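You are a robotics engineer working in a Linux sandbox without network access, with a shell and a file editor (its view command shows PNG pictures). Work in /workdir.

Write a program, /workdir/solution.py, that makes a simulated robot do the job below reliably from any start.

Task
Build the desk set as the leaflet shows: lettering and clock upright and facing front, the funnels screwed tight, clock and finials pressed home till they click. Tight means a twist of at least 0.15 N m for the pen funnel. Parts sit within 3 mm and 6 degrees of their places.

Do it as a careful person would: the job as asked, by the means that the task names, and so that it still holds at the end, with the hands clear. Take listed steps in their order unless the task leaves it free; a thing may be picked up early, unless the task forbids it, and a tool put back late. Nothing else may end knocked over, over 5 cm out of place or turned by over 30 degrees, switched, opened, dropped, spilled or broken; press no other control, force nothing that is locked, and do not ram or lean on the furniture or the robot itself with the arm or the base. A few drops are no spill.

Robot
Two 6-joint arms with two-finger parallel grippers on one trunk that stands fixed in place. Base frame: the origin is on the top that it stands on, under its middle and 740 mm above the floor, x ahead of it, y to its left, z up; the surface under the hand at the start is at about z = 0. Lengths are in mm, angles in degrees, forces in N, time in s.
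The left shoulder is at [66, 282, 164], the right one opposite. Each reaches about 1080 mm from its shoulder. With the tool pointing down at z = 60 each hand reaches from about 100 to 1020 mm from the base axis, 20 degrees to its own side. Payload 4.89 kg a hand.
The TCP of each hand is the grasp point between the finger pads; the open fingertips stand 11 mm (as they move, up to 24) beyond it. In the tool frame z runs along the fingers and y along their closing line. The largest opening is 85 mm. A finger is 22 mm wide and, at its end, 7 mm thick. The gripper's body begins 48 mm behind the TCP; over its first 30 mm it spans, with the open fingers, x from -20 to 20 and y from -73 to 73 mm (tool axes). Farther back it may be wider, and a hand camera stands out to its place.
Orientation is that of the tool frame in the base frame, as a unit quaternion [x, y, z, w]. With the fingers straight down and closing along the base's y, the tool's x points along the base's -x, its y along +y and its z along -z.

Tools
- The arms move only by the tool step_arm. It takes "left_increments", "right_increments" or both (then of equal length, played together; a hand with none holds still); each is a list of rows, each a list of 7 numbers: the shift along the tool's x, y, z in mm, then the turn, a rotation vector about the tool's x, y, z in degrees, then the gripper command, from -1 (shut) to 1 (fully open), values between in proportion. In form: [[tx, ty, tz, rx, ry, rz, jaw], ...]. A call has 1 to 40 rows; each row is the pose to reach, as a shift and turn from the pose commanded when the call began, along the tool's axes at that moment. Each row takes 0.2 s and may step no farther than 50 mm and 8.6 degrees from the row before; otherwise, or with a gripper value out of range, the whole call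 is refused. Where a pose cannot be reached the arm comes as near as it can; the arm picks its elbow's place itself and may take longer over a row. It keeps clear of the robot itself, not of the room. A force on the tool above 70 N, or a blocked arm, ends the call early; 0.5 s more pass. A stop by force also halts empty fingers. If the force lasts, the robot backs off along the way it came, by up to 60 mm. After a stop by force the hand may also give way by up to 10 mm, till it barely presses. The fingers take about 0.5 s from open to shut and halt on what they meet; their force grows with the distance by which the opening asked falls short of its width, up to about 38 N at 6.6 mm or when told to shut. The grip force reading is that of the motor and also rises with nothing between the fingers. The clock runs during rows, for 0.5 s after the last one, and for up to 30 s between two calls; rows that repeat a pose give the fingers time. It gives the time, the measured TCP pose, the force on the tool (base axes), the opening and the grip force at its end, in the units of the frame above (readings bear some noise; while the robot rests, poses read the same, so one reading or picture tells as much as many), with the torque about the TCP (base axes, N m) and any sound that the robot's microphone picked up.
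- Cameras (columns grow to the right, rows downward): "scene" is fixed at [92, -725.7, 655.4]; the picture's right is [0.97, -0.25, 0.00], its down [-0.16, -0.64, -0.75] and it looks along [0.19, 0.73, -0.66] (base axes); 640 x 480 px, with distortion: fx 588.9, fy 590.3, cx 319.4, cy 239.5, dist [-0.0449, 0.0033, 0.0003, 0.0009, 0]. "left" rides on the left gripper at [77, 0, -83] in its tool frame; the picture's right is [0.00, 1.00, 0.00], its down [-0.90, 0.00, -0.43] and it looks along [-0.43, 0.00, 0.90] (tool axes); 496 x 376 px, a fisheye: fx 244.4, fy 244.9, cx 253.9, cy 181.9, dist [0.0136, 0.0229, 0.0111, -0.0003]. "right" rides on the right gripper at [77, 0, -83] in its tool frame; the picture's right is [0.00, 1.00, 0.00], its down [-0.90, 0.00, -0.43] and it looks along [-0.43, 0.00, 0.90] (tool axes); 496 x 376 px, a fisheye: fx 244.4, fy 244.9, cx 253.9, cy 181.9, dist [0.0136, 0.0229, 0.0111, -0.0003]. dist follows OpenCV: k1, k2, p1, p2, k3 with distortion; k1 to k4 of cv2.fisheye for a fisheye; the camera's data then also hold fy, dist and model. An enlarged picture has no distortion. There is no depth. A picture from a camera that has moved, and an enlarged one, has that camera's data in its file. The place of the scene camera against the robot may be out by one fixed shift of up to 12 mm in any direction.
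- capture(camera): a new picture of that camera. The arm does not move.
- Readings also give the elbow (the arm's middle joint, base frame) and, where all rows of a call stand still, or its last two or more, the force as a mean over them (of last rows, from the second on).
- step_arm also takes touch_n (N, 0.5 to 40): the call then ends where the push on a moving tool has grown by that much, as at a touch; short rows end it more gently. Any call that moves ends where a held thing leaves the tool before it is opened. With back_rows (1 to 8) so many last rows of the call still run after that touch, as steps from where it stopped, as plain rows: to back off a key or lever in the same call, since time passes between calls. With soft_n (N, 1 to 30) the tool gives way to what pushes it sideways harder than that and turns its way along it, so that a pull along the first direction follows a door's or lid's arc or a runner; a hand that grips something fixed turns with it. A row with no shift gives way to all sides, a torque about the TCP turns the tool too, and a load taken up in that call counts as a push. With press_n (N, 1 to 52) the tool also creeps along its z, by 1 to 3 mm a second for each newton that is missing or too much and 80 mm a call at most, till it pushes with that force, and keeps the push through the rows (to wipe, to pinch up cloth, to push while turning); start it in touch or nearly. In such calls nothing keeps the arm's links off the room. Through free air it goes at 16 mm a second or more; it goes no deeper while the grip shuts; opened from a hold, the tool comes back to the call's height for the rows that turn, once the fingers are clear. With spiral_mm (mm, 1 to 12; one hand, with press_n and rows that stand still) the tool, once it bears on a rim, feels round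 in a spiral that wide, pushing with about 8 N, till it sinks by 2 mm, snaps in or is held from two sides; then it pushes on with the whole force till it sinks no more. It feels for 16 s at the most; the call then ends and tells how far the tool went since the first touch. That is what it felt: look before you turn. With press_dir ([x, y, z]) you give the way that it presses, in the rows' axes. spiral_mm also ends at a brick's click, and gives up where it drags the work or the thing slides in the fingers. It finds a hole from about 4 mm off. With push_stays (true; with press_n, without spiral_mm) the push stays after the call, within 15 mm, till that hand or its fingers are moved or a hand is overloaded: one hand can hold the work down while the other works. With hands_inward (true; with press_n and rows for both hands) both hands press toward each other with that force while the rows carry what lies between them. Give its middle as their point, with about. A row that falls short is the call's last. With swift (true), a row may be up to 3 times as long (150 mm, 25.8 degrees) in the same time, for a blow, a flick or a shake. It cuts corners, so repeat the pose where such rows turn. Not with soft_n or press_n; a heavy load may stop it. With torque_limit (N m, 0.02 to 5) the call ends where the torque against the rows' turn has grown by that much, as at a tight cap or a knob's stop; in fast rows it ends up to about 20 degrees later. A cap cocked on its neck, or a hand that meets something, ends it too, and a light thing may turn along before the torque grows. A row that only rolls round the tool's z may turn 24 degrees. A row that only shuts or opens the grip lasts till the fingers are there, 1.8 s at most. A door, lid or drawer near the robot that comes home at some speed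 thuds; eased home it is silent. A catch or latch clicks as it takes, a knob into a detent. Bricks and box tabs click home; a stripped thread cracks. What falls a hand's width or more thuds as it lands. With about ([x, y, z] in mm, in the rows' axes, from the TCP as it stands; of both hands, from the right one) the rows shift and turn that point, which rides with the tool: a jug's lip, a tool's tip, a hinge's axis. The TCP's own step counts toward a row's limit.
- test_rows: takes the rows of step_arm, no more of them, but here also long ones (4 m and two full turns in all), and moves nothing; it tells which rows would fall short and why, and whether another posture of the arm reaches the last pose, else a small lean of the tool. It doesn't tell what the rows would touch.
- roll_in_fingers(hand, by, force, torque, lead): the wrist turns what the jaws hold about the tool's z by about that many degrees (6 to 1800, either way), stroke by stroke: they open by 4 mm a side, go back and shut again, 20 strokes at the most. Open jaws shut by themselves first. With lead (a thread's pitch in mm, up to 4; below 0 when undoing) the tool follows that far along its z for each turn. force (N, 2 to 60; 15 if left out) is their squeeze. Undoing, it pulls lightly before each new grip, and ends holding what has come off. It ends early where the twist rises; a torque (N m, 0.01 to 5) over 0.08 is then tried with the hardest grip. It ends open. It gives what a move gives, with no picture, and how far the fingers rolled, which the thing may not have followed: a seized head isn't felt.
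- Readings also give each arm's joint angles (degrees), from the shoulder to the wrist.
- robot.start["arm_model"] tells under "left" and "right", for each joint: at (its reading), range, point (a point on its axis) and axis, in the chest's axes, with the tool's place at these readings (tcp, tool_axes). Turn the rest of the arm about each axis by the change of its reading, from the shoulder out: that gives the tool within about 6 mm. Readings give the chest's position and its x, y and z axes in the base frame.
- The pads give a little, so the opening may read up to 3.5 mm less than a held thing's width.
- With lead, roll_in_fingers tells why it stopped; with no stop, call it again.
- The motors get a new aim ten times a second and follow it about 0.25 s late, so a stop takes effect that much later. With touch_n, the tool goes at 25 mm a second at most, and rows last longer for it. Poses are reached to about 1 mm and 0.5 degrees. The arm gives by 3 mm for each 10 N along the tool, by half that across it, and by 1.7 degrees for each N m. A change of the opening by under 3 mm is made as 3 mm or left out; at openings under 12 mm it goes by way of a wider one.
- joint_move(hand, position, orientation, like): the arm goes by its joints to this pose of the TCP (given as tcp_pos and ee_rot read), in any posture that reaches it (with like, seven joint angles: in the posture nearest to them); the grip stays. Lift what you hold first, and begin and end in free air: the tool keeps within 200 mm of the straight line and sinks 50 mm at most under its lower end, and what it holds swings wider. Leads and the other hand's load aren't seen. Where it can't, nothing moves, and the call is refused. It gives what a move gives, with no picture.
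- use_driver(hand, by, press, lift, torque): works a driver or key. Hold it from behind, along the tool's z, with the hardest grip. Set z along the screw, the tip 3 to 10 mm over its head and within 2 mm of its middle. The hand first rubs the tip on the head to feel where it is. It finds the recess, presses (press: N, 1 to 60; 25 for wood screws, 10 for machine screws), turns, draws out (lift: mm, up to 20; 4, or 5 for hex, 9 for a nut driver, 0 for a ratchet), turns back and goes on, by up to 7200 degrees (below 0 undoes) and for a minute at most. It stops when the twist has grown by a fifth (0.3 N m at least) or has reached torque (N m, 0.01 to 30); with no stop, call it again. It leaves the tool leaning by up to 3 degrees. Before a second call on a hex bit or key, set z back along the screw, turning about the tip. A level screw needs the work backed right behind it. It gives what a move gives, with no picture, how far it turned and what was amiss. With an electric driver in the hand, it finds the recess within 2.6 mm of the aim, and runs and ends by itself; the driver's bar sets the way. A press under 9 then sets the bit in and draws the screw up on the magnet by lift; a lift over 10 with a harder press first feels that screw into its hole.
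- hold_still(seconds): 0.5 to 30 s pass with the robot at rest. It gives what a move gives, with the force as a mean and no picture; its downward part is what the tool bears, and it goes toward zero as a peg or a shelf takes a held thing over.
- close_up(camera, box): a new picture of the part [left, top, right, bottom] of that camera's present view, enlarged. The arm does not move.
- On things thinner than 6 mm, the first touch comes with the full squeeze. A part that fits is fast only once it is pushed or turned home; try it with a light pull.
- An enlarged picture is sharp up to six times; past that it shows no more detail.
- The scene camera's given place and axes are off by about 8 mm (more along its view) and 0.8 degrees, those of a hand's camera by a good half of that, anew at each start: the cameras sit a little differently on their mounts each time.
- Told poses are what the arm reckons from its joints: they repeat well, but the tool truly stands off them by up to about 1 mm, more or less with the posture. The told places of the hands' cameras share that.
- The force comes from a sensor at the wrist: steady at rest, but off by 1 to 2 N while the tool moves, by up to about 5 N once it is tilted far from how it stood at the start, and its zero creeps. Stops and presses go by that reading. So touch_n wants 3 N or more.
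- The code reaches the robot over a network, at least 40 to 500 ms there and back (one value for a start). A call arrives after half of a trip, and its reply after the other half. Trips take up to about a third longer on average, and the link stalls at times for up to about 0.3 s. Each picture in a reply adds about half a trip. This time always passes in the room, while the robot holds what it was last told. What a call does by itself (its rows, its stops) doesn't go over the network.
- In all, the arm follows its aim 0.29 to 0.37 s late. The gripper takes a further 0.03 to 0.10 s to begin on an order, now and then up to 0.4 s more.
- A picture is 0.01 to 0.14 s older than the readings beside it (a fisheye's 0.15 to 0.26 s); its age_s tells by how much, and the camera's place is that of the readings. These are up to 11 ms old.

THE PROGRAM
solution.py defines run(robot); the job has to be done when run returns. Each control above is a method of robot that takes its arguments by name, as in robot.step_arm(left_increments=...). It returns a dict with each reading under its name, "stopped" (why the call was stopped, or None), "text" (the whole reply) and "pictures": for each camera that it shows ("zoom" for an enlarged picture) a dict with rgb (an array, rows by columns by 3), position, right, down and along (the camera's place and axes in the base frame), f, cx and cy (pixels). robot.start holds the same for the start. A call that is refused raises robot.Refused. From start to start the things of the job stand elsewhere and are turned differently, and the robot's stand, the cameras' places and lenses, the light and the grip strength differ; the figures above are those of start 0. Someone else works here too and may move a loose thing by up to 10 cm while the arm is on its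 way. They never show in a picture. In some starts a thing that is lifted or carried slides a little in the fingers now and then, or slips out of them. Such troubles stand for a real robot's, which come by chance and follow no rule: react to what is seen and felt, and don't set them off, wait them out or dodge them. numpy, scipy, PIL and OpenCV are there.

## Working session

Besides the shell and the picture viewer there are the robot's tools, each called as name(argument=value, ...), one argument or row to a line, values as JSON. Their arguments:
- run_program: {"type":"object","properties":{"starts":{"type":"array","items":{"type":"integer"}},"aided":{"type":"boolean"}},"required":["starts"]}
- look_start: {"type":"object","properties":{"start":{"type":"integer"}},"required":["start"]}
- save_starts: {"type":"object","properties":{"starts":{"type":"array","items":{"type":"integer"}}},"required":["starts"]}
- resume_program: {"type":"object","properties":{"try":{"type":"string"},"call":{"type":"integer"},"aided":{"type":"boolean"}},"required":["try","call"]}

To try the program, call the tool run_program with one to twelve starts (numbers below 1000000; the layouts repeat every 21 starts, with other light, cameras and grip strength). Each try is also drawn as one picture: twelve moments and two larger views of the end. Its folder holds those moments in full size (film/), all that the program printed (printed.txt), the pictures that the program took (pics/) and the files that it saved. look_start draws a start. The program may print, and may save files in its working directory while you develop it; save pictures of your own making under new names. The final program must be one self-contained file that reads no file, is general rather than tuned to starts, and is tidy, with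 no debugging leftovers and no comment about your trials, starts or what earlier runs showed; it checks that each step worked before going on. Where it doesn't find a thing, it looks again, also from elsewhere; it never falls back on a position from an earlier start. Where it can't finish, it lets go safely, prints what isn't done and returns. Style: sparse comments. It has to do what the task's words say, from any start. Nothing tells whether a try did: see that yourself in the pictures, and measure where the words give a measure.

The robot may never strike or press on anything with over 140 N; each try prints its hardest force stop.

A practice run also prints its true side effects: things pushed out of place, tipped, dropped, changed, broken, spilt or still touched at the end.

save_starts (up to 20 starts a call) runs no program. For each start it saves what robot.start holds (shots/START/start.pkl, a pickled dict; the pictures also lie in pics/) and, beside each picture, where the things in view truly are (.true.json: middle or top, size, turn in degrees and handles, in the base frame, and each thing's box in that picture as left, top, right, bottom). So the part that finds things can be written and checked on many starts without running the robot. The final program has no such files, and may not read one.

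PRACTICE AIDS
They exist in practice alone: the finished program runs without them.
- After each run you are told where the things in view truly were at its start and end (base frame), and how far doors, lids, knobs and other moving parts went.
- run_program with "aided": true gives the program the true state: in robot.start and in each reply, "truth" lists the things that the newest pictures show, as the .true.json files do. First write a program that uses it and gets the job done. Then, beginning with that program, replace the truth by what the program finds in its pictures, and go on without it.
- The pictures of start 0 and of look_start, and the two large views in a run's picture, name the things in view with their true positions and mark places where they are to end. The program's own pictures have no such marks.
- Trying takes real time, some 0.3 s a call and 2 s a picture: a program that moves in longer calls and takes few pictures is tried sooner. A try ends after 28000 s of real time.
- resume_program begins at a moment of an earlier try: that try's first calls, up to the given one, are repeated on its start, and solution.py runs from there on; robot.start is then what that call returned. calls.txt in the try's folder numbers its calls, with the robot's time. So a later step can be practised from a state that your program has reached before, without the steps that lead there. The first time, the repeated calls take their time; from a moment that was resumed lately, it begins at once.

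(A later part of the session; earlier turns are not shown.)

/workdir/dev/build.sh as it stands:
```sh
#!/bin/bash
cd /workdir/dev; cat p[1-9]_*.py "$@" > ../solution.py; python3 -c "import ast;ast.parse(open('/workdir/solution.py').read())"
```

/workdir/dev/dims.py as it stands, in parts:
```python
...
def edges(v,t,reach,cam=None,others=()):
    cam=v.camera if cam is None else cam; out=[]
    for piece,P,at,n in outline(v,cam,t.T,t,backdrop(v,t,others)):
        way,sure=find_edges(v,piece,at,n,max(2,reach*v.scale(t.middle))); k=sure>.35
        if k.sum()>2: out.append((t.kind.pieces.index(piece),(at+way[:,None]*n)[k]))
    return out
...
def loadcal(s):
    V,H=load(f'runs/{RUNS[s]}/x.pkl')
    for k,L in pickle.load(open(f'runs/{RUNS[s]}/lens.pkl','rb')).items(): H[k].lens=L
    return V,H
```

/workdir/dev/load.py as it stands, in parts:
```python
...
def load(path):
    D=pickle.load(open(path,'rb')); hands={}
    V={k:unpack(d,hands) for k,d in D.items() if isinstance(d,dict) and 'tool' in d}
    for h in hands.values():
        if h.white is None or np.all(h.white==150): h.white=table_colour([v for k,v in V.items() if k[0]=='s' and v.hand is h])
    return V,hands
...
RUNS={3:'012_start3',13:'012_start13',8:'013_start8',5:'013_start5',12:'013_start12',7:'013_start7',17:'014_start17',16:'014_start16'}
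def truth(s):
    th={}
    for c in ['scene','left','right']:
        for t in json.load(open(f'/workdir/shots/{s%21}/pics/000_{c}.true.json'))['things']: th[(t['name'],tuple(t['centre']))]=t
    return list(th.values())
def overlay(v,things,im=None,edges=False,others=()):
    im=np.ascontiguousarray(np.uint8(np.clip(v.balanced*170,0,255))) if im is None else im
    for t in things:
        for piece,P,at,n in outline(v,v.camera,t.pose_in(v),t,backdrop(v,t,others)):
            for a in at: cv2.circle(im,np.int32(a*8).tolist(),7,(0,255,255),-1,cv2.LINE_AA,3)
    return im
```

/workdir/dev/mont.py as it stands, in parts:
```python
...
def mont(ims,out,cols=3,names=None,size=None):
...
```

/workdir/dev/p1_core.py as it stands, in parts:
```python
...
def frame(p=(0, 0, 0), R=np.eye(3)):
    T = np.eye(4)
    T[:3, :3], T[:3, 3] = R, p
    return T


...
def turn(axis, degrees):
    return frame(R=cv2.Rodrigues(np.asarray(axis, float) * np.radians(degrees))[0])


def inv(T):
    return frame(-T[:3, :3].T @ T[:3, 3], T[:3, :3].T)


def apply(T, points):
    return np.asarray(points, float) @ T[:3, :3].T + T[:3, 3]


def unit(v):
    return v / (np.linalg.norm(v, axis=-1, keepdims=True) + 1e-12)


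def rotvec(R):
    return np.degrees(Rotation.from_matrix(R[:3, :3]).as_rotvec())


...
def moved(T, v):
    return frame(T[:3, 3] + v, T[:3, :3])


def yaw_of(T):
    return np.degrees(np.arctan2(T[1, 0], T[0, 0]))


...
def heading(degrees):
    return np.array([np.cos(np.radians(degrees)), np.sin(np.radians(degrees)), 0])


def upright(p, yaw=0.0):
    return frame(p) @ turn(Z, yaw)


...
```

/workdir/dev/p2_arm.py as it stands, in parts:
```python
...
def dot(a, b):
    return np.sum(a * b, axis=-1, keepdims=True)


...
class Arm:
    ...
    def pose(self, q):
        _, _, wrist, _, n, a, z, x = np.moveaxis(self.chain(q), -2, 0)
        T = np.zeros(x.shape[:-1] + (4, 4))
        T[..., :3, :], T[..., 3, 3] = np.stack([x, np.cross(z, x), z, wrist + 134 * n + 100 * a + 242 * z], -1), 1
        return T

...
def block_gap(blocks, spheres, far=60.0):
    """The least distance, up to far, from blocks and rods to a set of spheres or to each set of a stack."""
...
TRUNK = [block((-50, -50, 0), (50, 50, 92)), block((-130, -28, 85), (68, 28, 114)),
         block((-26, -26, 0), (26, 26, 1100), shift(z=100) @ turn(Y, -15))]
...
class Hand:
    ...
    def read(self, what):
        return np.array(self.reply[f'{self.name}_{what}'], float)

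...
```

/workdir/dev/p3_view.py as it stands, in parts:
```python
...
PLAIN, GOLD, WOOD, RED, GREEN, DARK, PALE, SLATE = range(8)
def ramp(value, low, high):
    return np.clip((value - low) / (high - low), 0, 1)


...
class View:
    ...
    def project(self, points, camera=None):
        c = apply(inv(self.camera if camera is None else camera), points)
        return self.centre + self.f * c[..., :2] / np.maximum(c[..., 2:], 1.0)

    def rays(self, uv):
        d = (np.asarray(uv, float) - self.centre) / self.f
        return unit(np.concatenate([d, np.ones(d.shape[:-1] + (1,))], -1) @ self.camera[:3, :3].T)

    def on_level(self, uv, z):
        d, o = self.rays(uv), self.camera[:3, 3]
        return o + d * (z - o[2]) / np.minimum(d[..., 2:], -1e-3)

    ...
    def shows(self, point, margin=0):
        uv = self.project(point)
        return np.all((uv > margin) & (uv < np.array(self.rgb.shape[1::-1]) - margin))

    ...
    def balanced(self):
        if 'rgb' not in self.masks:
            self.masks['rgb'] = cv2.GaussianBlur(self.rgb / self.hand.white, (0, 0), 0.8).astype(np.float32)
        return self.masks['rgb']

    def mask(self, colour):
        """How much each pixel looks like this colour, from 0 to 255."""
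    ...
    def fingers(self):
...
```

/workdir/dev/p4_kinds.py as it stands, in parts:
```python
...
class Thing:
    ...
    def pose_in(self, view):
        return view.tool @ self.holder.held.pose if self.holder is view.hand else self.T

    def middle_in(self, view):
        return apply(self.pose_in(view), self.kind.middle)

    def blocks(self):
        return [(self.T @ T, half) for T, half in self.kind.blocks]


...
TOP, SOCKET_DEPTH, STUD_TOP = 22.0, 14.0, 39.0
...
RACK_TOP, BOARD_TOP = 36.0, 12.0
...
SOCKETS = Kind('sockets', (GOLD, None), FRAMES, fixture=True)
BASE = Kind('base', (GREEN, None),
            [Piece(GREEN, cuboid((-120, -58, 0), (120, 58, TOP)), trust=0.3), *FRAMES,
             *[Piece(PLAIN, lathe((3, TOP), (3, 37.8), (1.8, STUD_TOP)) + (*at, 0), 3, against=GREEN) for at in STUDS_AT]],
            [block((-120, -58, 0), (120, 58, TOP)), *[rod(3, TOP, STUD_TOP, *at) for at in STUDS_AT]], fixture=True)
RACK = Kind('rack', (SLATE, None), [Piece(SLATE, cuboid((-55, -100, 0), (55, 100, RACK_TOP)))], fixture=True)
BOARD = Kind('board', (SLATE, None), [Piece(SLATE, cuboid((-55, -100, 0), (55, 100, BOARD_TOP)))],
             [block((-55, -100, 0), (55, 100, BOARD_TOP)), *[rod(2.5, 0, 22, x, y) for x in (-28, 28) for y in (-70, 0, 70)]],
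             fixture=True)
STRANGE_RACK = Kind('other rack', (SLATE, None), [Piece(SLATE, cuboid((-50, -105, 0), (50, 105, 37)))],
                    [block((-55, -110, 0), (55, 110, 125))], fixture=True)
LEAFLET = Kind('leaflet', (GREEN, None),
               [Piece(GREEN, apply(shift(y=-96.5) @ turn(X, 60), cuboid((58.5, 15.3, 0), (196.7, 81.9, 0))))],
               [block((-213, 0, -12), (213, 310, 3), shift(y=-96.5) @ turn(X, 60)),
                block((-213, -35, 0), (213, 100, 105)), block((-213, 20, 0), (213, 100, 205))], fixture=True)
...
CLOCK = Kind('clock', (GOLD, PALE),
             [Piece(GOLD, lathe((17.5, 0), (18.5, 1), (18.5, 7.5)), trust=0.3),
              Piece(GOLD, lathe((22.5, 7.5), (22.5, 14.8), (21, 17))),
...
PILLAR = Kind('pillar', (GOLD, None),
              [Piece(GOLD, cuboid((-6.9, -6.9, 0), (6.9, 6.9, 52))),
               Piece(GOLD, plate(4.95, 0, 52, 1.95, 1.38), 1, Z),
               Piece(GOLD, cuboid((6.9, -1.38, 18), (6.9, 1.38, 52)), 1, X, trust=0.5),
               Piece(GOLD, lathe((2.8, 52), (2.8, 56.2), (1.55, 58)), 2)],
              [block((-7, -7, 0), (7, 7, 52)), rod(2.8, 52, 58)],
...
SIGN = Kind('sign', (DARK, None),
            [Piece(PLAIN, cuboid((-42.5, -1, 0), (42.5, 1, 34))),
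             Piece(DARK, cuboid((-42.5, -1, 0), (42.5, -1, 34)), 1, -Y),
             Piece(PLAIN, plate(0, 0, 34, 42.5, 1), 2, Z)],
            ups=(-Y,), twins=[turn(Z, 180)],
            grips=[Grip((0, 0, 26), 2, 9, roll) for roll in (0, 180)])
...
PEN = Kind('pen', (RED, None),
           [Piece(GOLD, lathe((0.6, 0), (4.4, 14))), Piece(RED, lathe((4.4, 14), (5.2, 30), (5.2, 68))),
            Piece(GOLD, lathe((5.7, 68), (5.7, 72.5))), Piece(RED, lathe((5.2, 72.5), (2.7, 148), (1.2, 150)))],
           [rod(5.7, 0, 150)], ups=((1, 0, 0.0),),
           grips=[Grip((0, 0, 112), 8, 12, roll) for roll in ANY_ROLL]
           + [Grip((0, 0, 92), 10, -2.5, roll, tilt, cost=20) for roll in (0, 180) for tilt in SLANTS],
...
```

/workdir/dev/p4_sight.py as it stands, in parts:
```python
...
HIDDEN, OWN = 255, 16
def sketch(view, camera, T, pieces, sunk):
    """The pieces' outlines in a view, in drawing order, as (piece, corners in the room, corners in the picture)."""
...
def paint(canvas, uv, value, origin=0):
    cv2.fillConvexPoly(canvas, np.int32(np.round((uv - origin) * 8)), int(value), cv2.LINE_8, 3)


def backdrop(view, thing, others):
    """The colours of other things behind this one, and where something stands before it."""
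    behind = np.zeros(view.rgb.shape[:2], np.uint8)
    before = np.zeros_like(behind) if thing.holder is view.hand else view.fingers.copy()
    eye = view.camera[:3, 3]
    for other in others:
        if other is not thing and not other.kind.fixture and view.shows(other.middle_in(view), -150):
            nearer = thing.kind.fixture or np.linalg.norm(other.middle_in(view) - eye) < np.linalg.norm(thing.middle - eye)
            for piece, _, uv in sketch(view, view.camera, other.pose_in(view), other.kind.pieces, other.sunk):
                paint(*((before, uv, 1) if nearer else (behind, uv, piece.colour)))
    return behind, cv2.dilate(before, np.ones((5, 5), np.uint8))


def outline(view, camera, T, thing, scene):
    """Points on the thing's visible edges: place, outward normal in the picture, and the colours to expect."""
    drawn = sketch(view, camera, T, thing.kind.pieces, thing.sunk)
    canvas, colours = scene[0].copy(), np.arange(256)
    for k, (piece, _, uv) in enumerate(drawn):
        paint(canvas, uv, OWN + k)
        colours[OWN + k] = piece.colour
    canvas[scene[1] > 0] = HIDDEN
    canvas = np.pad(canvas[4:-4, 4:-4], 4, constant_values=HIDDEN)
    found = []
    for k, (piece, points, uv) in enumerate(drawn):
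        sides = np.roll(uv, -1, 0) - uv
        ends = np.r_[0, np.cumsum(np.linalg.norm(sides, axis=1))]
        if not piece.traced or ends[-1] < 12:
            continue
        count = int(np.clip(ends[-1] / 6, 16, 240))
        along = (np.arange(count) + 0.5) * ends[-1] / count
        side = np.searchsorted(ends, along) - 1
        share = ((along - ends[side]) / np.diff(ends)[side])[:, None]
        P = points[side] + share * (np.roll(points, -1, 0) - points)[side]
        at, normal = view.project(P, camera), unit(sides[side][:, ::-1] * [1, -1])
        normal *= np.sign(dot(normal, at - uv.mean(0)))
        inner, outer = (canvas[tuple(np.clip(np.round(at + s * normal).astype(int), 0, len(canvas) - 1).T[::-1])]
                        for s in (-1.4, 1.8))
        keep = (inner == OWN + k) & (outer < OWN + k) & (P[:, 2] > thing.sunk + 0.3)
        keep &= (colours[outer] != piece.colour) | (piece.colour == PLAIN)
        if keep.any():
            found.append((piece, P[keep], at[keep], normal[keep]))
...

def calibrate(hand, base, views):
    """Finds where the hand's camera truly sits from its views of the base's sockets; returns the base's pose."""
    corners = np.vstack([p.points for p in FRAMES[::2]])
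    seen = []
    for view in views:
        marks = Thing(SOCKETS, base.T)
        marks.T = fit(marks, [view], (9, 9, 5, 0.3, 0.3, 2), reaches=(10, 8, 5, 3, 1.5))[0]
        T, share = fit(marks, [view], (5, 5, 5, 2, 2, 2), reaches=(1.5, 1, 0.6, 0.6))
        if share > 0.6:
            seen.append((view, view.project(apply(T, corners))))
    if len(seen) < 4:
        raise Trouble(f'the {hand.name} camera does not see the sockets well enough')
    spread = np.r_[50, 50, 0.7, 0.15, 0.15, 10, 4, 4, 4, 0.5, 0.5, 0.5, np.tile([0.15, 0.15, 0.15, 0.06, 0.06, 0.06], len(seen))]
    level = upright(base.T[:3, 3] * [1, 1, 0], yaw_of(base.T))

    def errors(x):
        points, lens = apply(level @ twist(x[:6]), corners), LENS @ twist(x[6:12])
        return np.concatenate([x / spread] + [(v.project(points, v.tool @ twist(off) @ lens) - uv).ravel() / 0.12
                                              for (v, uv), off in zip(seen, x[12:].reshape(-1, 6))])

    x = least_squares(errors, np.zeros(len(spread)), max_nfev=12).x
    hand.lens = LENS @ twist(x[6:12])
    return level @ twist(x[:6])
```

View /workdir/pics/a.png

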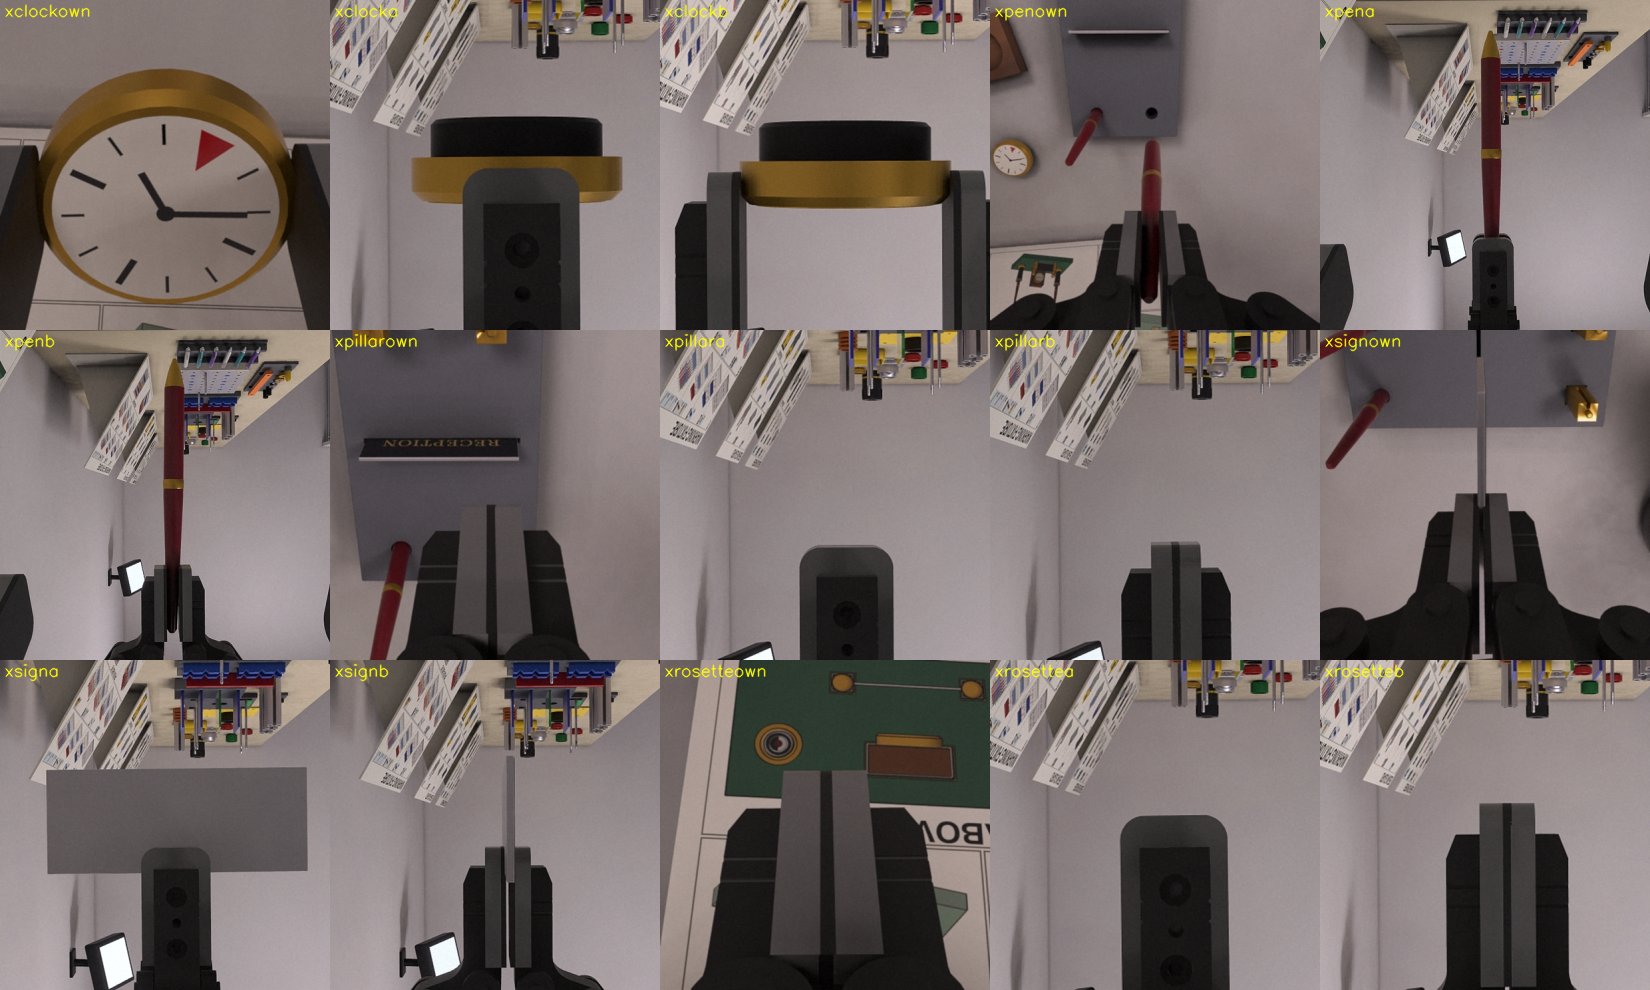

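```bash
cd /workdir && sed -i 's/\[Piece(GOLD, lathe((17.5, 0), (18.5, 1), (18.5, 7.5)), trust=0.3),/[Piece(DARK, lathe((17.5, 0), (18.5, 1), (18.5, 7.5)), trust=0.3),/' dev/p4_kinds.py && python3 - <<'E'
p='dev/p4_sight.py'; s=open(p).read()
a=s.index('def backdrop'); b=s.index('def calibrate')
s=s[:a]+'''def backdrop(view, thing, others):
    """The colours of other things behind this one, and where something stands before it."""
    behind = np.zeros(view.rgb.shape[:2], np.uint8)
    before = np.zeros_like(behind) if thing and thing.holder is view.hand else view.fingers.copy()
    eye = view.camera[:3, 3]
    depth = np.linalg.norm(thing.middle - eye) if thing and not thing.kind.fixture else np.inf
    for other in others:
        if other is not thing and not other.kind.fixture and view.shows(other.middle_in(view), -300):
            nearer = np.linalg.norm(other.middle_in(view) - eye) < depth
            for piece, _, uv in sketch(view, view.camera, other.pose_in(view), other.kind.pieces, other.sunk):
                paint(*((before, uv, 1) if nearer else (behind, uv, piece.colour)))
    return behind, cv2.dilate(before, np.ones((5, 5), np.uint8))


def outline(view, camera, T, thing, scene):
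    """Points on each piece's visible edges: in the room, in the picture, their normals, and if the colour ends there."""
    drawn = sketch(view, camera, T, thing.kind.pieces, thing.sunk)
    canvas, colours = scene[0].copy(), np.arange(256)
    for k, (piece, _, uv) in enumerate(drawn):
        paint(canvas, uv, OWN + k)
        colours[OWN + k] = piece.colour
    canvas[scene[1] > 0] = HIDDEN
    canvas = np.pad(canvas[4:-4, 4:-4], 4, constant_values=HIDDEN)
    found = []
    for k, (piece, points, uv) in enumerate(drawn):
        sides = np.roll(uv, -1, 0) - uv
        ends = np.r_[0, np.cumsum(np.linalg.norm(sides, axis=1))]
        if ends[-1] < 12:
            continue
        count = int(np.clip(ends[-1] / 6, 16, 240))
        along = (np.arange(count) + 0.5) * ends[-1] / count
        side = np.searchsorted(ends, along) - 1
        share = ((along - ends[side]) / np.diff(ends)[side])[:, None]
        P = points[side] + share * (np.roll(points, -1, 0) - points)[side]
        at, normal = view.project(P, camera), unit(sides[side][:, ::-1] * [1, -1])
        normal *= np.sign(dot(normal, at - uv.mean(0)))
        inner, outer = (canvas[tuple(np.clip(np.round(at + s * normal).astype(int), 0, len(canvas) - 1).T[::-1])]
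                        for s in (-1.4, 1.8))
        border = colours[outer] != piece.colour
        keep = (inner == OWN + k) & (outer < OWN + k) & (P[:, 2] > thing.sunk + 0.3)
        keep &= border | (piece.colour == PLAIN) | (piece.face is not None)
        if keep.any():
            found.append((piece, P[keep], at[keep], normal[keep], border[keep]))
    return found


def find_edges(view, piece, at, normal, border, reach):
    """For each point, the way in pixels to the edge along its normal, and how surely it is that edge."""
    half = int(np.ceil(reach)) + 4
    steps = np.arange(-half, half + 1.0)
    u, v = np.float32(at.T[:, :, None] + normal.T[:, :, None] * steps)
    colour = cv2.remap(view.balanced, u, v, cv2.INTER_LINEAR, borderMode=cv2.BORDER_REPLICATE)
    slope = np.linalg.norm(colour[:, 4:-2] - colour[:, 2:-4], axis=2)
    sure = ramp(slope, 0.015, 0.06)
    if piece.colour != PLAIN or piece.against:
        like = cv2.remap(view.mask(piece.against or piece.colour), u, v, cv2.INTER_LINEAR, borderMode=cv2.BORDER_REPLICATE)
        like = like / (-255 if piece.against else 255)
        drop = np.maximum(like[:, :-6] - like[:, 6:], like[:, 1:-5] - like[:, 5:-1])
        sure = sure * np.where(border[:, None] | bool(piece.against), np.clip(2 * drop + 0.1, 0.02, 1), 1)
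    score = np.sqrt(slope) * sure * np.exp(-0.7 * (steps[3:-3] / max(reach, 2)) ** 2)
    rows, best = np.arange(len(at)), np.clip(score.argmax(1), 1, score.shape[1] - 2)
    for _ in range(2):
        best = np.clip(best + np.argmax([slope[rows, best + d] for d in (-1, 0, 1)], 0) - 1, 1, score.shape[1] - 2)
    a, b, c = (slope[rows, best + d] for d in (-1, 0, 1))
    return steps[3 + best] + np.clip(0.5 * (c - a) / np.maximum(2 * b - a - c, 1e-6), -1, 1), sure[rows, best]


def fit(thing, views, spread, others=(), reaches=(5, 3, 1.5, 0.8, 0.6), axes=np.eye(3), loose=0.25):
    """The pose that lays the thing's edges on those in the views, and the share of edges that were found.

    spread tells how far the pose may be from the thing's present one (three shifts and three turns about the axes).
    loose is how far each view but the last may be off. In each view the outline may also be a little fat or lean.
    """
    T, centre = thing.T.copy(), thing.kind.middle
    scenes = [backdrop(v, thing, others) for v in views]
    both = np.kron(np.eye(2), axes)
    give = np.array([[loose, loose, 0.12]] * (len(views) - 1) + [[0.05, 0.05, 0.12]])
    prior = np.diag(np.r_[np.zeros(6), give.ravel() ** -2.0])
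    prior[:6, :6] = both @ np.diag(np.array(spread, float) ** -2) @ both.T
    slips, shares = np.zeros((len(views), 3)), []
    for reach in reaches:
        middle = apply(T, centre)
        H, shares = prior.copy(), []
        g = -prior @ np.r_[middle - thing.middle, rotvec(T @ inv(thing.T)), slips.ravel()]
        for k, view in enumerate(views):
            across = np.linalg.svd(unit(middle - view.camera[:3, 3])[None])[2][1:]
            camera, scale = moved(view.camera, -slips[k, :2] @ across), view.scale(middle)
            rows = []
            for piece, P, at, normal, border in outline(view, camera, T, thing, scenes[k]):
                way, sure = find_edges(view, piece, at, normal, border, max(reach * scale, 2))
                m = np.c_[normal, -dot(normal, at - view.centre) / view.f] @ camera[:3, :3].T
                fat = np.full(len(P), 1.0 if piece.face is None else 0.0)
                error = way * apply(inv(camera), P)[:, 2] / view.f - fat * slips[k, 2]
                rows.append(np.c_[m, np.radians(np.cross(P - middle, m)), m @ across.T, fat, error, sure, 0 * fat + piece.trust])
            if not rows:
                continue
            rows = np.vstack(rows)
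            J, (error, sure, trust) = rows[:, :9], rows[:, 9:].T
            noise = 0.07 + 0.35 / scale
            weight = trust * sure / (1 + (error / max(0.45 * reach, 2 * noise)) ** 2) * min(1, 25 / len(rows)) / noise ** 2
            own = np.r_[0:6, 6 + 3 * k:9 + 3 * k]
            H[np.ix_(own, own)] += J.T @ (J * weight[:, None])
            g[own] += J.T @ (weight * error)
            shares.append(np.average((sure > 0.35) * (np.abs(error) < 0.2 + 1.3 / scale), weights=trust) * min(1, len(rows) / 12))
        step = np.linalg.solve(H, g)
        T = frame(middle + step[:3]) @ turn(step[3:6], 1) @ frame(-middle) @ T
        slips += step[6:].reshape(-1, 3)
    return T, float(np.mean(sorted(shares)[len(shares) // 3:])) if shares else 0.0


def stencil(view, thing, T, scene=None):
    """Weights that pick out the thing's main colour at this pose: their corner, the weights, and the colours drawn."""
    drawn = sketch(view, view.camera, T, thing.kind.pieces, thing.sunk)
    corners = np.vstack([uv for _, _, uv in drawn])
    rim = int(np.clip(2.0 * view.scale(T[:3, 3]), 2, 8))
    low = np.clip(corners.min(0) - rim - 2, 0, len(view.rgb)).astype(int)
    high = np.clip(corners.max(0) + rim + 3, 0, len(view.rgb)).astype(int)
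    if np.prod(high - low) < 0.6 * np.prod(np.ptp(corners, axis=0)) + 20:
        return None
    window = np.s_[low[1]:high[1], low[0]:high[0]]
    canvas = np.zeros(high[::-1] - low[::-1], np.uint8) if scene is None else scene[0][window].copy()
    for piece, _, uv in drawn:
        paint(canvas, uv, OWN + piece.colour, low)
    key = thing.kind.colours[0]
    whole = np.count_nonzero(canvas == OWN + key)
    if scene is not None:
        canvas[scene[1][window] > 0] = HIDDEN
    inside = canvas == OWN + key
    if np.count_nonzero(inside) < max(0.4 * whole, 8):
        return None
    border = cv2.dilate(np.uint8(inside), np.ones((2 * rim + 1,) * 2, np.uint8)).astype(bool)
    border &= (canvas % OWN != key) & (canvas != HIDDEN) & (canvas != OWN + PLAIN)
    return window, np.float32(inside / inside.sum() - border / max(border.sum(), 1)) / 255, canvas


def cover(view, thing, T, scene=None):
    """How well the thing's colours at this pose fill their places in the view and end there; None if it is out of sight."""
    found = stencil(view, thing, T, scene)
    if found is None:
        return None
    window, weights, canvas = found
    key, second = thing.kind.colours
    score = float(np.sum(view.mask(key)[window] * weights))
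    if second and np.any(canvas == OWN + second):
        score *= 0.3 + 0.7 * ramp(view.mask(second)[window][canvas == OWN + second].mean(), 30, 170)
    return score


def marks_seen(thing, T, views, others):
    """How clearly the views show the thing's flat marks where this pose puts them."""
    total = 0.0
    for view in views:
        scale = view.scale(thing.middle)
        for piece, _, at, normal, border in outline(view, view.camera, T, thing, backdrop(view, thing, others)):
            if piece.face is not None:
                way, sure = find_edges(view, piece, at, normal, border, 2)
                found = sure * (np.abs(way) < 1.2 + 0.2 * scale)
                total += piece.trust * min(scale, 3) * (found.mean() - 0.4) * min(1, len(at) / 12)
    return total


'''+s[b:]
open(p,'w').write(s)
p='dev/load.py'; s=open(p).read(); s=s.replace("for piece,P,at,n in outline","for piece,P,at,n,_ in outline"); open(p,'w').write(s)
p='dev/dims.py'; s=open(p).read(); s=s.replace("for piece,P,at,n in outline","for piece,P,at,n,bd in outline").replace("find_edges(v,piece,at,n,","find_edges(v,piece,at,n,bd,"); open(p,'w').write(s)
E
cat > dev/p4_tfind.py <<'E'


# ---------------------------------------------------------------- finding things

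CELL = 4.0
PLAN = np.stack(np.meshgrid(np.arange(-56, 700, CELL), np.arange(-720, 720, CELL), [0.0], indexing='ij'), -1)[:, :, 0]
LEVEL = (8, 8, 1, 0.3, 0.3, 6)
WIDE = (14, 10, 7, 5, 3, 2, 1.5)


def from_above(views, layer, z):
    """The mean over all views of one of their layers, laid out on the plan at height z."""
    total, seen = np.zeros((2,) + PLAN.shape[:2], np.float32)
    for view in views:
        uv = np.float32(view.project(PLAN + z * Z))
        weight = cv2.remap(np.float32(view.fingers == 0), uv, None, cv2.INTER_NEAREST)
        total += weight * cv2.remap(np.float32(layer(view)), uv, None, cv2.INTER_LINEAR)
        seen += weight
    return total / np.maximum(seen, 1)


def oblongs(plan, half_x, half_y, count):
    """The places and turns at which the plan holds an oblong of this size, best first."""
    steps = np.arange(-36, 37) * CELL
    around = np.stack(np.meshgrid(steps, steps, [0.0], indexing='ij'), -1)[:, :, 0]
    scores = []
    for yaw in range(0, 180, 5):
        out = (np.abs(apply(turn(Z, -yaw), around)[..., :2]) - (half_x, half_y)).max(-1)
        inside, border = out < 0, (out > 2) & (out < 16)
        scores.append(cv2.filter2D(plan, -1, np.float32(inside / inside.sum() - border / border.sum()), borderType=cv2.BORDER_CONSTANT))
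    yaws, best, found = 5 * np.argmax(scores, 0), np.max(scores, 0) / 255, []
    for _ in range(count):
        at = np.unravel_index(best.argmax(), best.shape)
        found.append((float(best[at]), upright(PLAN[at], yaws[at])))
        best[np.linalg.norm(PLAN - PLAN[at], axis=2) < 100] = -1
    return found


def best_views(views, point, count):
    def worth(view):
        return view.scale(point) * unit(view.camera[:3, 3] - point)[2] * (0.2 + view.shows(point, 60))

    return sorted([v for v in views if v.shows(point, 8)], key=worth)[-count:]


def agreement(thing, views, scenes=None):
    """The mean cover in the views that show the thing, without the worst third."""
    scores = [cover(v, thing, thing.T, scenes and scenes[v]) for v in best_views(views, thing.middle, 6)]
    scores = sorted(s for s in scores if s is not None)
    return float(np.mean(scores[len(scores) // 3:])) * (1 if len(scores) > 1 or len(views) < 2 else 0.75) if scores else 0.0


def laid_on(thing, views, spread=LEVEL, reaches=WIDE, others=()):
    """Fits the thing to survey views; returns the share of its edges that were found."""
    chosen = best_views(views, thing.middle, 4)
    if not chosen:
        return 0.0
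    thing.T, share = fit(thing, chosen, spread, others, reaches, loose=1.0)
    return share


def find_base(views):
    score, T = oblongs(from_above(views, lambda v: v.mask(GREEN), 18), 120, 58, 1)[0]
    if score < 0.3:
        return None
    ways = [Thing(BASE, T @ turn(Z, a)) for a in (0, 180)]
    for base in ways:
        laid_on(base, views)
    marks = [fit(Thing(SOCKETS, b.T), best_views(views, b.middle, 4), LEVEL, reaches=(6, 4, 3, 2, 1), loose=3)[1] for b in ways]
    return ways[int(np.argmax(marks))]


def find_leaflet(views, base):
    plan = from_above(views, lambda v: v.mask(GREEN), 42)
    plan[(np.abs(apply(inv(base.T), PLAN)[..., :2]) < (150, 90)).all(-1)] = 0
    best = 0.35, None
    for _, T in oblongs(plan, 69, 17, 3):
        T = T @ turn(Z, 180 * (T[:3, 1] @ T[:3, 3] < 0))
        leaflet = Thing(LEAFLET, T @ frame(-LEAFLET.middle * [1, 1, 0]))
        best = max(best, (laid_on(leaflet, views) * min(1, 2 * agreement(leaflet, views)), leaflet), key=lambda b: b[0])
    return best[1]


def rack_load(rack):
    homes = [(PILLAR, (x, -75, 22)) for x in (-28, 28)] + [(SIGN, (0, 0, 24))] + [(PEN, (x, 75, 6)) for x in (-28, 28)]
    return [Thing(kind, rack.T @ frame(at), RACK_TOP, rack) for kind, at in homes]


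def find_stands(views):
    """The rack, the board and any other rack: all are slate blocks of much the same size."""
    stands = []
    for score, T in oblongs(from_above(views, lambda v: v.mask(SLATE), 24), 55, 100, 5):
        if score > 0.25:
            guesses = [Thing(kind, T) for kind in (RACK, BOARD, STRANGE_RACK)]
            shares = [laid_on(guess, views) for guess in guesses]
            racks = [Thing(RACK, guesses[0].T @ turn(Z, a)) for a in (0, 180)]
            loads = [np.mean([agreement(t, views) for t in rack_load(rack) if t.kind is not SIGN]) for rack in racks]
            stands.append([(max(loads), racks[int(np.argmax(loads))]), *zip(shares[1:], guesses[1:])])
    found = []
    for k, least in enumerate((0.2, 0.45)):
        stands.sort(key=lambda stand: stand[k][0])
        if stands and stands[-1][k][0] > least:
            found.append(stands.pop()[k][1])
    return found + [stand[2][1] for stand in stands if stand[2][0] > 0.3]


def support(things, point):
    """The height of what lies under a point, and the fixture that it belongs to."""
    for thing in things:
        if thing.kind in (BASE, RACK, BOARD):
            T, half = thing.blocks()[0]
            if np.all(np.abs(apply(inv(T), point)[:2]) < half[:2] + 2):
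                return 2 * half[2], thing
    return 0.0, None


def guesses_at(kind, view, uv, things):
    """Ways in which a thing of this kind may rest so that its middle shows at this pixel."""
    for level in (0.0, BOARD_TOP, TOP, RACK_TOP):
        for rest in kind.rests:
            middle = view.on_level(uv, level + apply(rest, kind.middle)[2])
            if any(support(things, middle + reach * heading(a))[0] == level for reach, a in ((0, 0), *zip([18] * 4, (0, 90, 180, 270)))):
                spun = kind.round and abs(rest[2, 2]) > 0.99
                for yaw in (0,) if spun else range(0, 360 if kind.round else 180, 20 if kind.radius < 40 else 12):
                    yield upright(np.r_[middle[:2], level], yaw) @ rest


def centred(view, thing, T, scene):
    """Slides the pose level to where it covers its colour best; returns the cover and the pose."""
    found = stencil(view, thing, T, scene)
    if found is None:
        return 0.0, T
    middle = apply(T, thing.kind.middle)
    reach = int(min(thing.kind.radius, 25) * 0.8 * view.scale(middle))
    rows, columns = found[0]
    like = np.pad(view.mask(thing.kind.colours[0]) * (scene[1] == 0), reach)
    scores = cv2.matchTemplate(np.float32(like[rows.start:rows.stop + 2 * reach, columns.start:columns.stop + 2 * reach]),
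                               found[1], cv2.TM_CCORR)
    T = moved(T, view.on_level(view.project(middle) + cv2.minMaxLoc(scores)[3] - reach, middle[2]) - middle)
    return cover(view, thing, T, scene) or 0.0, T


def candidates(kind, views, things):
    """Things of this kind that the views may show besides the known ones, each with its score."""
    scenes = {view: backdrop(view, None, things) for view in views}
    size = np.prod(np.sort(kind.high - kind.low)[1:])
    patches = []
    for view in views:
        like = np.uint8((view.mask(kind.colours[0]) > 127) & (scenes[view][1] == 0))
        _, _, stats, centres = cv2.connectedComponentsWithStats(cv2.morphologyEx(like, cv2.MORPH_CLOSE, np.ones((3, 3))))
        for (*_, area), uv in zip(stats[1:], centres[1:]):
            point = view.on_level(uv, 15)
            steep = -view.rays(uv)[2]
            if steep > 0.5 and 0.1 < area / view.scale(point) ** 2 / size < 3 and point[0] > PLAN[0, 0, 0] - 20:
                patches.append((steep * view.scale(point) * (0.3 + view.shows(point, 30)), view, uv))
    found, probe = [], Thing(kind, np.eye(4))
    for _, view, uv in sorted(patches, key=lambda p: -p[0]):
        if any(np.linalg.norm(view.project(t.middle) - uv) < 0.3 * kind.radius * view.scale(t.middle) for _, t in found):
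            continue
        tried = sorted((centred(view, probe, T, scenes[view]) for T in guesses_at(kind, view, uv, things)), key=lambda g: -g[0])
        scored = [(agreement(t, views, scenes), t) for t in (Thing(kind, T) for score, T in tried[:8] if score > 0.35)]
        for score, thing in sorted(scored, key=lambda s: -s[0])[:2]:
            if score > 0.3:
                flat = abs(thing.T[2, 2]) > 0.99
                share = laid_on(thing, views, (4, 4, 1.5, 1, 1, 10) if flat else (4, 4, 3, 8, 8, 10), (4, 3, 2, 1.5, 1), things)
                found.append((agreement(thing, views, scenes) * (0.5 + 0.5 * share), thing))
    return found


def find_parts(wanted, views, things):
    """Finds as many of the wanted kinds (a list, with repeats) as the views show."""
    wanted, found = list(wanted), []
    barred = [b for t in things if t.kind in (LEAFLET, STRANGE_RACK) for b in t.blocks()] + TRUNK
    scored = [c for kind in dict.fromkeys(wanted) for c in candidates(kind, views, things)]
    for score, thing in sorted(scored, key=lambda c: -c[0]):
        core = np.r_[thing.middle, 0.0]
        if score > 0.4 and thing.kind in wanted and block_gap(barred + [b for t in found for b in t.blocks()], core[None]) > 2:
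            thing.seat = support(things, thing.middle)[1]
            wanted.remove(thing.kind)
            found.append(thing)
    return found
E
dev/build.sh; cat > /tmp/a.py <<'E'
from dims import *
for s in RUNS:
    V,H=load(f'runs/{RUNS[s]}/x.pkl'); views=[v for k,v in V.items() if k[0]=='s']
    t0=time.time(); base=find_base(views); t1=time.time()
    for k,L in pickle.load(open(f'runs/{RUNS[s]}/lens.pkl','rb')).items(): H[k].lens=L
    leaf=find_leaflet(views,base); t2=time.time(); st=find_stands(views); t3=time.time()
    tr={t['name']:t for t in truth(s)}
    print(s,'%.1f %.1f %.1f'%(t1-t0,t2-t1,t3-t2))
    for t in [base,leaf]+st:
        if t is None: print('  none'); continue
        n={'base':'marble base','leaflet':'desk set leaflet','rack':'engraved sign','board':'trim board'}.get(t.kind.name)
        print('  ',t.kind.name,t.T[:3,3].round(1),round(yaw_of(t.T),1),(tr[n]['centre'],tr[n]['yaw']) if n in tr else '')
E
./py /tmp/a.py
```

```text
3 0.8 0.3 0.7
   base [133.  -33.5   2.9] 86.5 ([135.0, -31.0, 20.0], 86.0)
   leaflet [610.3  38.    1.8] -92.5 ([614.0, 36.0, 133.0], -93.0)
   rack [271.8 220.8  -1.9] -98.0 ([272.0, 222.0, 41.0], -98.0)
   board [ 312.6 -235.5   -0.1] 90.1 ([314.0, -235.0, 11.0], -90.0)
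13 0.8 0.3 0.7
   base [259.5 -29.9  -4.8] -83.1 ([260.0, -30.0, 20.0], -83.0)
   leaflet [623.6 -46.3   0.7] -88.8 ([625.0, -49.0, 133.0], -89.0)
   rack [326.8 217.7  -0.1] -81.9 ([328.0, 219.0, 41.0], -82.0)
   board [ 303.1 -231.4    0.2] 90.0 
   other rack [ 317.3 -493.3   -0.7] 89.1 
8 0.8 0.3 0.7
   base [191.9 -58.4   0.4] 86.2 ([193.0, -59.0, 20.0], 86.0)
   leaflet [ 602.  -124.6    0.8] -93.6 ([604.0, -127.0, 133.0], -94.0)
   rack [327.6 191.4   0.3] -70.0 ([327.0, 191.0, 41.0], -70.0)
   board [ 359.2 -304.8   -0.3] 102.2 
   other rack [320.3 642.9   0.8] 88.5 
5 0.9 0.3 0.7
   base [218.3 -81.   -6.8] -90.1 ([215.0, -80.0, 20.0], -91.0)
   leaflet [563.1 -16.9   1. ] -86.5 ([565.0, -18.0, 133.0], -87.0)
   rack [271.8 157.1  -1. ] -85.5 ([272.0, 158.0, 41.0], -85.0)
   board [ 243.6 -335.8    1.3] 106.7 
   other rack [ 267.  -533.     0.3] 89.6 
   other rack [280.9 642.1  -0.5] 89.7 
12 0.7 0.3 0.7
   base [287.8 -60.5  -1.7] 95.2 ([290.0, -62.0, 20.0], 95.0)
   leaflet [530.   47.1   1.1] -81.6 ([531.0, 44.0, 133.0], -82.0)
   rack [171.2 181.6  -0.8] -107.3 ([172.0, 182.0, 41.0], -107.0)
   board [ 264.6 -284.9    1.3] 90.2 
7 0.7 0.3 0.7
   base [222.5 -88.9  -1.7] -89.6 ([227.0, -90.0, 20.0], -90.0)
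   leaflet [557.8 -64.3   1.5] -90.8 
   board [194.8 169.7  15.8] 112.0 
   other rack [ 267.9 -535.2   -1.6] 90.0 
   other rack [ 295.6 -310.1   -4.3] 94.0 
17 0.9 0.3 0.7
   base [ 274.3 -124.1   -0.3] -90.4 ([275.0, -120.0, 20.0], -90.0)
   leaflet [608.7 -97.7   0.5] -86.0 
   rack [322.  128.   -1.3] -104.7 ([323.0, 130.0, 41.0], -105.0)
   board [ 369.5 -340.4    0.5] 93.9 
16 0.8 0.3 0.7
   base [146.7 179.2  -3.9] -155.0 ([147.0, 172.0, 20.0], -155.0)
   leaflet [614.8  62.8   2.9] -91.1 ([615.0, 61.0, 133.0], -91.0)
   rack [323.6 418.8  -1.2] -52.0 ([324.0, 418.0, 41.0], -52.0)
   board [345.4 -19.4   1.7] 85.9 ([345.0, -20.0, 11.0], -94.0)
   other rack [ 318.7 -293.6    0.6] 89.8 
```

```bash
cd /workdir && cat > /tmp/a.py <<'E'
from dims import *
ims=[]
for s in (3,7,17,12):
    V,H=loadcal(s); views=[v for k,v in V.items() if k[0]=='s']
    rgb=np.dstack([from_above(views,lambda v:v.balanced[...,c]*170,24) for c in range(3)])
    pl=from_above(views, lambda v: v.mask(SLATE), 24)
    ims+=[cv2.resize(np.uint8(np.clip(i,0,255))[::-1,::-1],None,fx=2,fy=2) for i in (rgb,np.dstack([pl]*3))]
    for score,T in oblongs(pl,55,100,5):
        g=[Thing(k,T) for k in (RACK,BOARD,STRANGE_RACK)]; sh=[laid_on(x,views) for x in g]
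        racks = [Thing(RACK, g[0].T @ turn(Z, a)) for a in (0, 180)]
        loads = [np.mean([agreement(t, views) for t in rack_load(rack) if t.kind is not SIGN]) for rack in racks]
        print(s,round(score,2),T[:2,3],np.round(sh,2),np.round(loads,2),[round(x.T[2,3],1) for x in g])
mont(ims,'pics/a.png',cols=2)
E
./py /tmp/a.py
```

```text
3 0.72 [ 312. -228.] [0.7  0.88 0.58] [0.05 0.02] [np.float64(-13.7), np.float64(-0.1), np.float64(-6.7)]
3 0.65 [272. 224.] [0.91 0.68 0.67] [0.02 0.69] [np.float64(-1.9), np.float64(15.2), np.float64(8.5)]
3 0.44 [ 300. -476.] [0.5  0.34 0.28] [-0.    0.09] [np.float64(-9.3), np.float64(1.2), np.float64(-1.7)]
3 0.38 [  0. -24.] [0.14 0.18 0.22] [0. 0.] [np.float64(-2.8), np.float64(0.4), np.float64(-2.1)]
3 0.34 [324. 664.] [0.08 0.08 0.05] [-0.   -0.01] [np.float64(0.4), np.float64(1.0), np.float64(0.8)]
7 0.69 [196. 168.] [0.88 0.87 0.63] [0.01 0.17] [np.float64(0.8), np.float64(15.8), np.float64(-7.6)]
7 0.69 [ 300. -304.] [0.62 0.86 0.57] [0.04 0.07] [np.float64(-10.4), np.float64(1.0), np.float64(-4.3)]
7 0.44 [ 264. -524.] [0.23 0.07 0.62] [0.03 0.07] [np.float64(4.0), np.float64(0.4), np.float64(-1.6)]
7 0.41 [272. 648.] [0.38 0.3  0.3 ] [-0.01  0.  ] [np.float64(-0.1), np.float64(-2.4), np.float64(-0.4)]
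7 0.35 [  0. -20.] [0.19 0.2  0.2 ] [0. 0.] [np.float64(-1.3), np.float64(2.8), np.float64(1.5)]
17 0.69 [ 364. -328.] [0.54 0.76 0.39] [0.07 0.05] [np.float64(-10.3), np.float64(0.5), np.float64(-4.1)]
17 0.67 [324. 132.] [0.91 0.76 0.69] [0.02 0.66] [np.float64(-1.3), np.float64(16.3), np.float64(-1.6)]
17 0.49 [ 300. -572.] [0.14 0.13 0.16] [-0.01  0.05] [np.float64(0.5), np.float64(2.0), np.float64(-0.3)]
17 0.42 [320. 596.] [0.26 0.2  0.23] [-0.01 -0.  ] [np.float64(-1.3), np.float64(-1.5), np.float64(-1.9)]
17 0.38 [  0. -12.] [0.09 0.2  0.11] [0. 0.] [np.float64(-0.9), np.float64(1.1), np.float64(2.2)]
12 0.67 [ 264. -280.] [0.42 0.85 0.52] [0.03 0.06] [np.float64(-9.7), np.float64(1.3), np.float64(-5.3)]
12 0.66 [172. 184.] [0.88 0.71 0.63] [0.01 0.67] [np.float64(-0.8), np.float64(16.3), np.float64(9.5)]
12 0.42 [ 272. -520.] [0.16 0.1  0.2 ] [ 0.05 -0.  ] [np.float64(0.8), np.float64(0.6), np.float64(-0.9)]
12 0.39 [272. 648.] [0.35 0.22 0.28] [-0.02  0.01] [np.float64(-0.3), np.float64(0.4), np.float64(-1.5)]
12 0.36 [  0. -20.] [0.22 0.21 0.22] [0. 0.] [np.float64(-2.9), np.float64(3.3), np.float64(-0.3)]
```

View /workdir/pics/a.png

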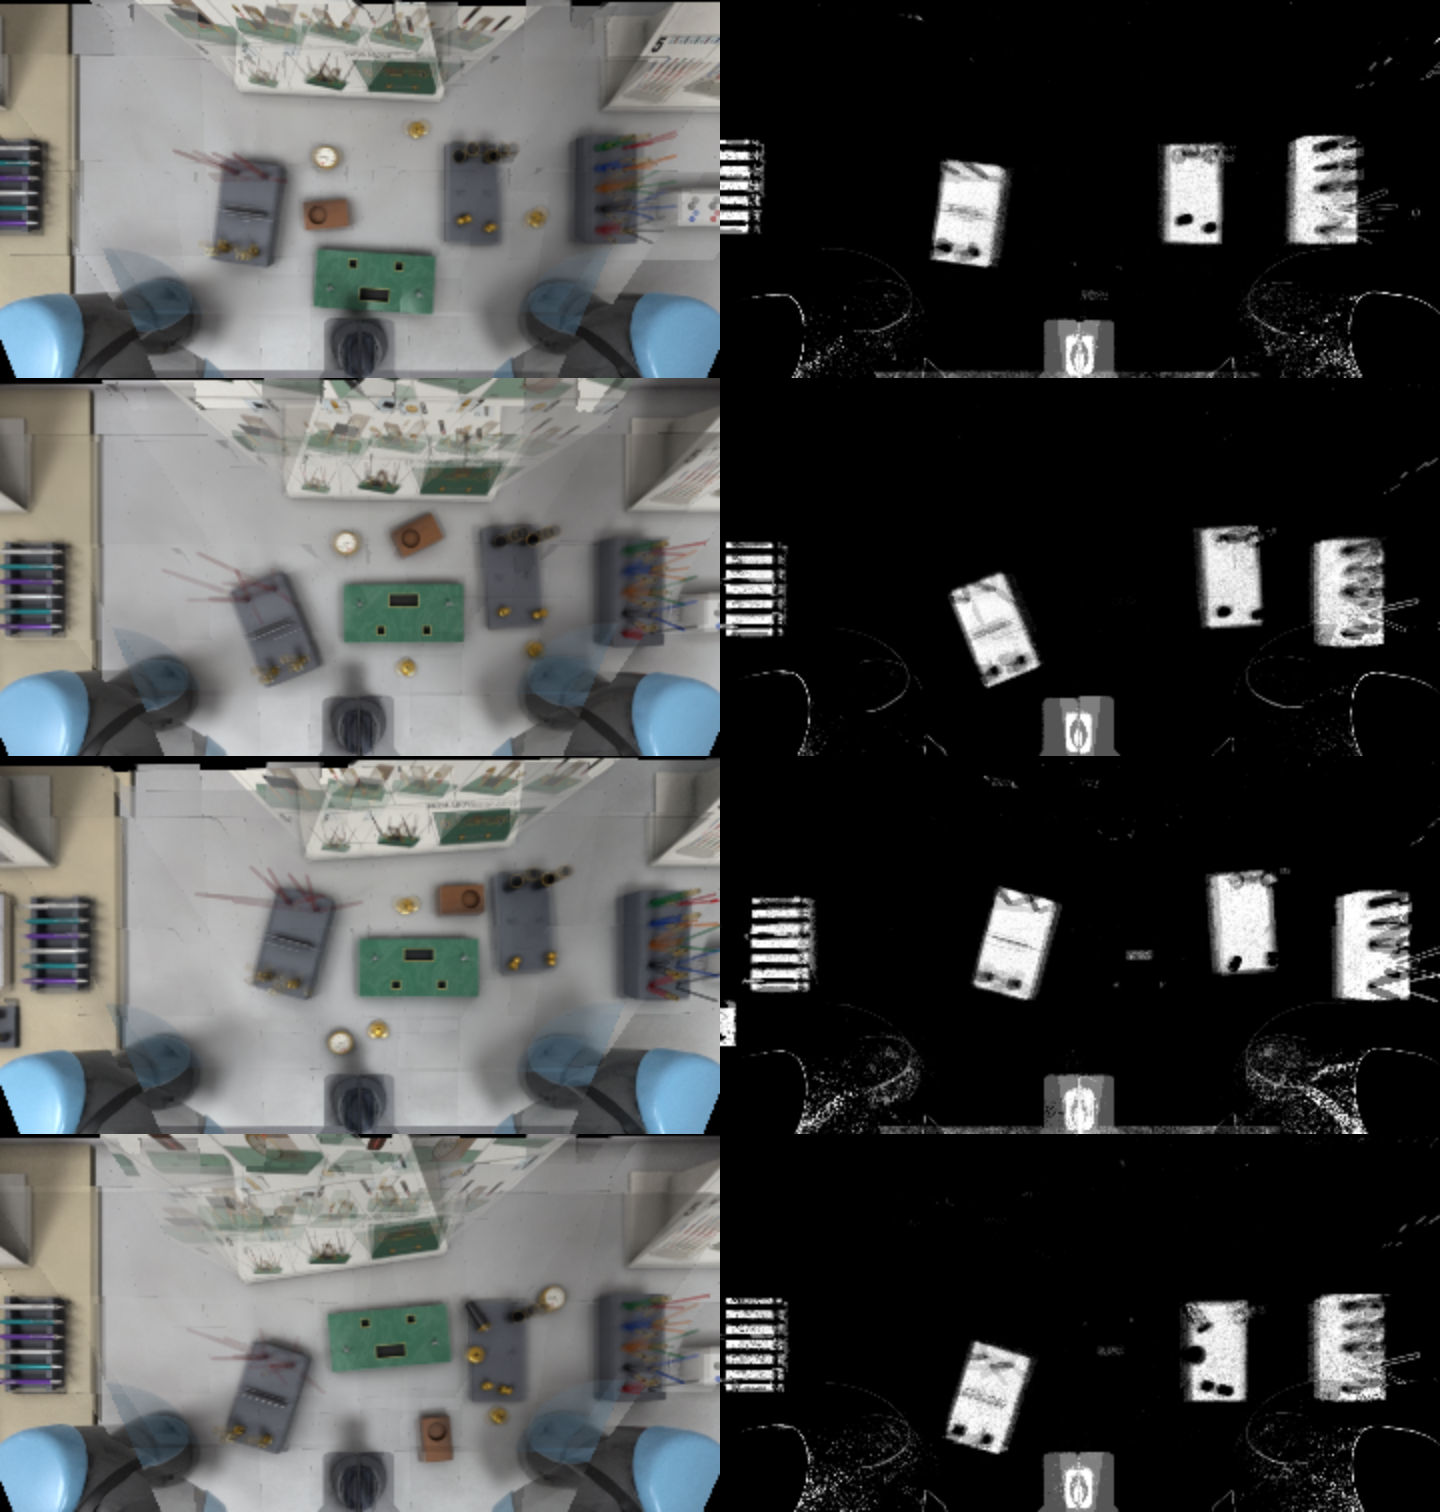

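```bash
cd /workdir && cat > /tmp/a.py <<'E'
from dims import *
V,H=loadcal(7); views=[v for k,v in V.items() if k[0]=='s']
r=Thing(RACK,upright((196,168,0),-70)); print(laid_on(r,views),r.T[:3,3],yaw_of(r.T))
L=rack_load(r)
for t in L: print(t.kind.name,t.middle,[cover(v,t,t.T) for v in best_views(views,t.middle,6)])
mont([overlay(v,[r]+L) for v in best_views(views,r.middle,6)],'pics/a.png',cols=3)
E
./py /tmp/a.py
```

```text
0.8812197903106994 [192.44 171.94   0.77] -67.94053679192533
pillar [112.57 169.78  52.01] [0.4296277165412903, 0.5037174224853516, 0.2803247570991516, 0.24103198945522308]
pillar [133.6  117.88  52.01] [0.29099804162979126, 0.49060994386672974, 0.3722524642944336, 0.2158275544643402]
sign [192.56 171.98  41.77] [None, None, 0.5517772436141968, -0.20063087344169617, None, 0.2813330590724945]
pen [251.68 226.15  81.52] [-0.14372608065605164, -0.11596283316612244, -0.15702252089977264, 0.1316932737827301, 0.0913621336221695]
pen [272.71 174.25  81.52] [-0.1603550910949707, -0.060239531099796295, -0.15460465848445892, -0.2178713083267212, -0.0714728981256485, -0.09766792505979538]
```

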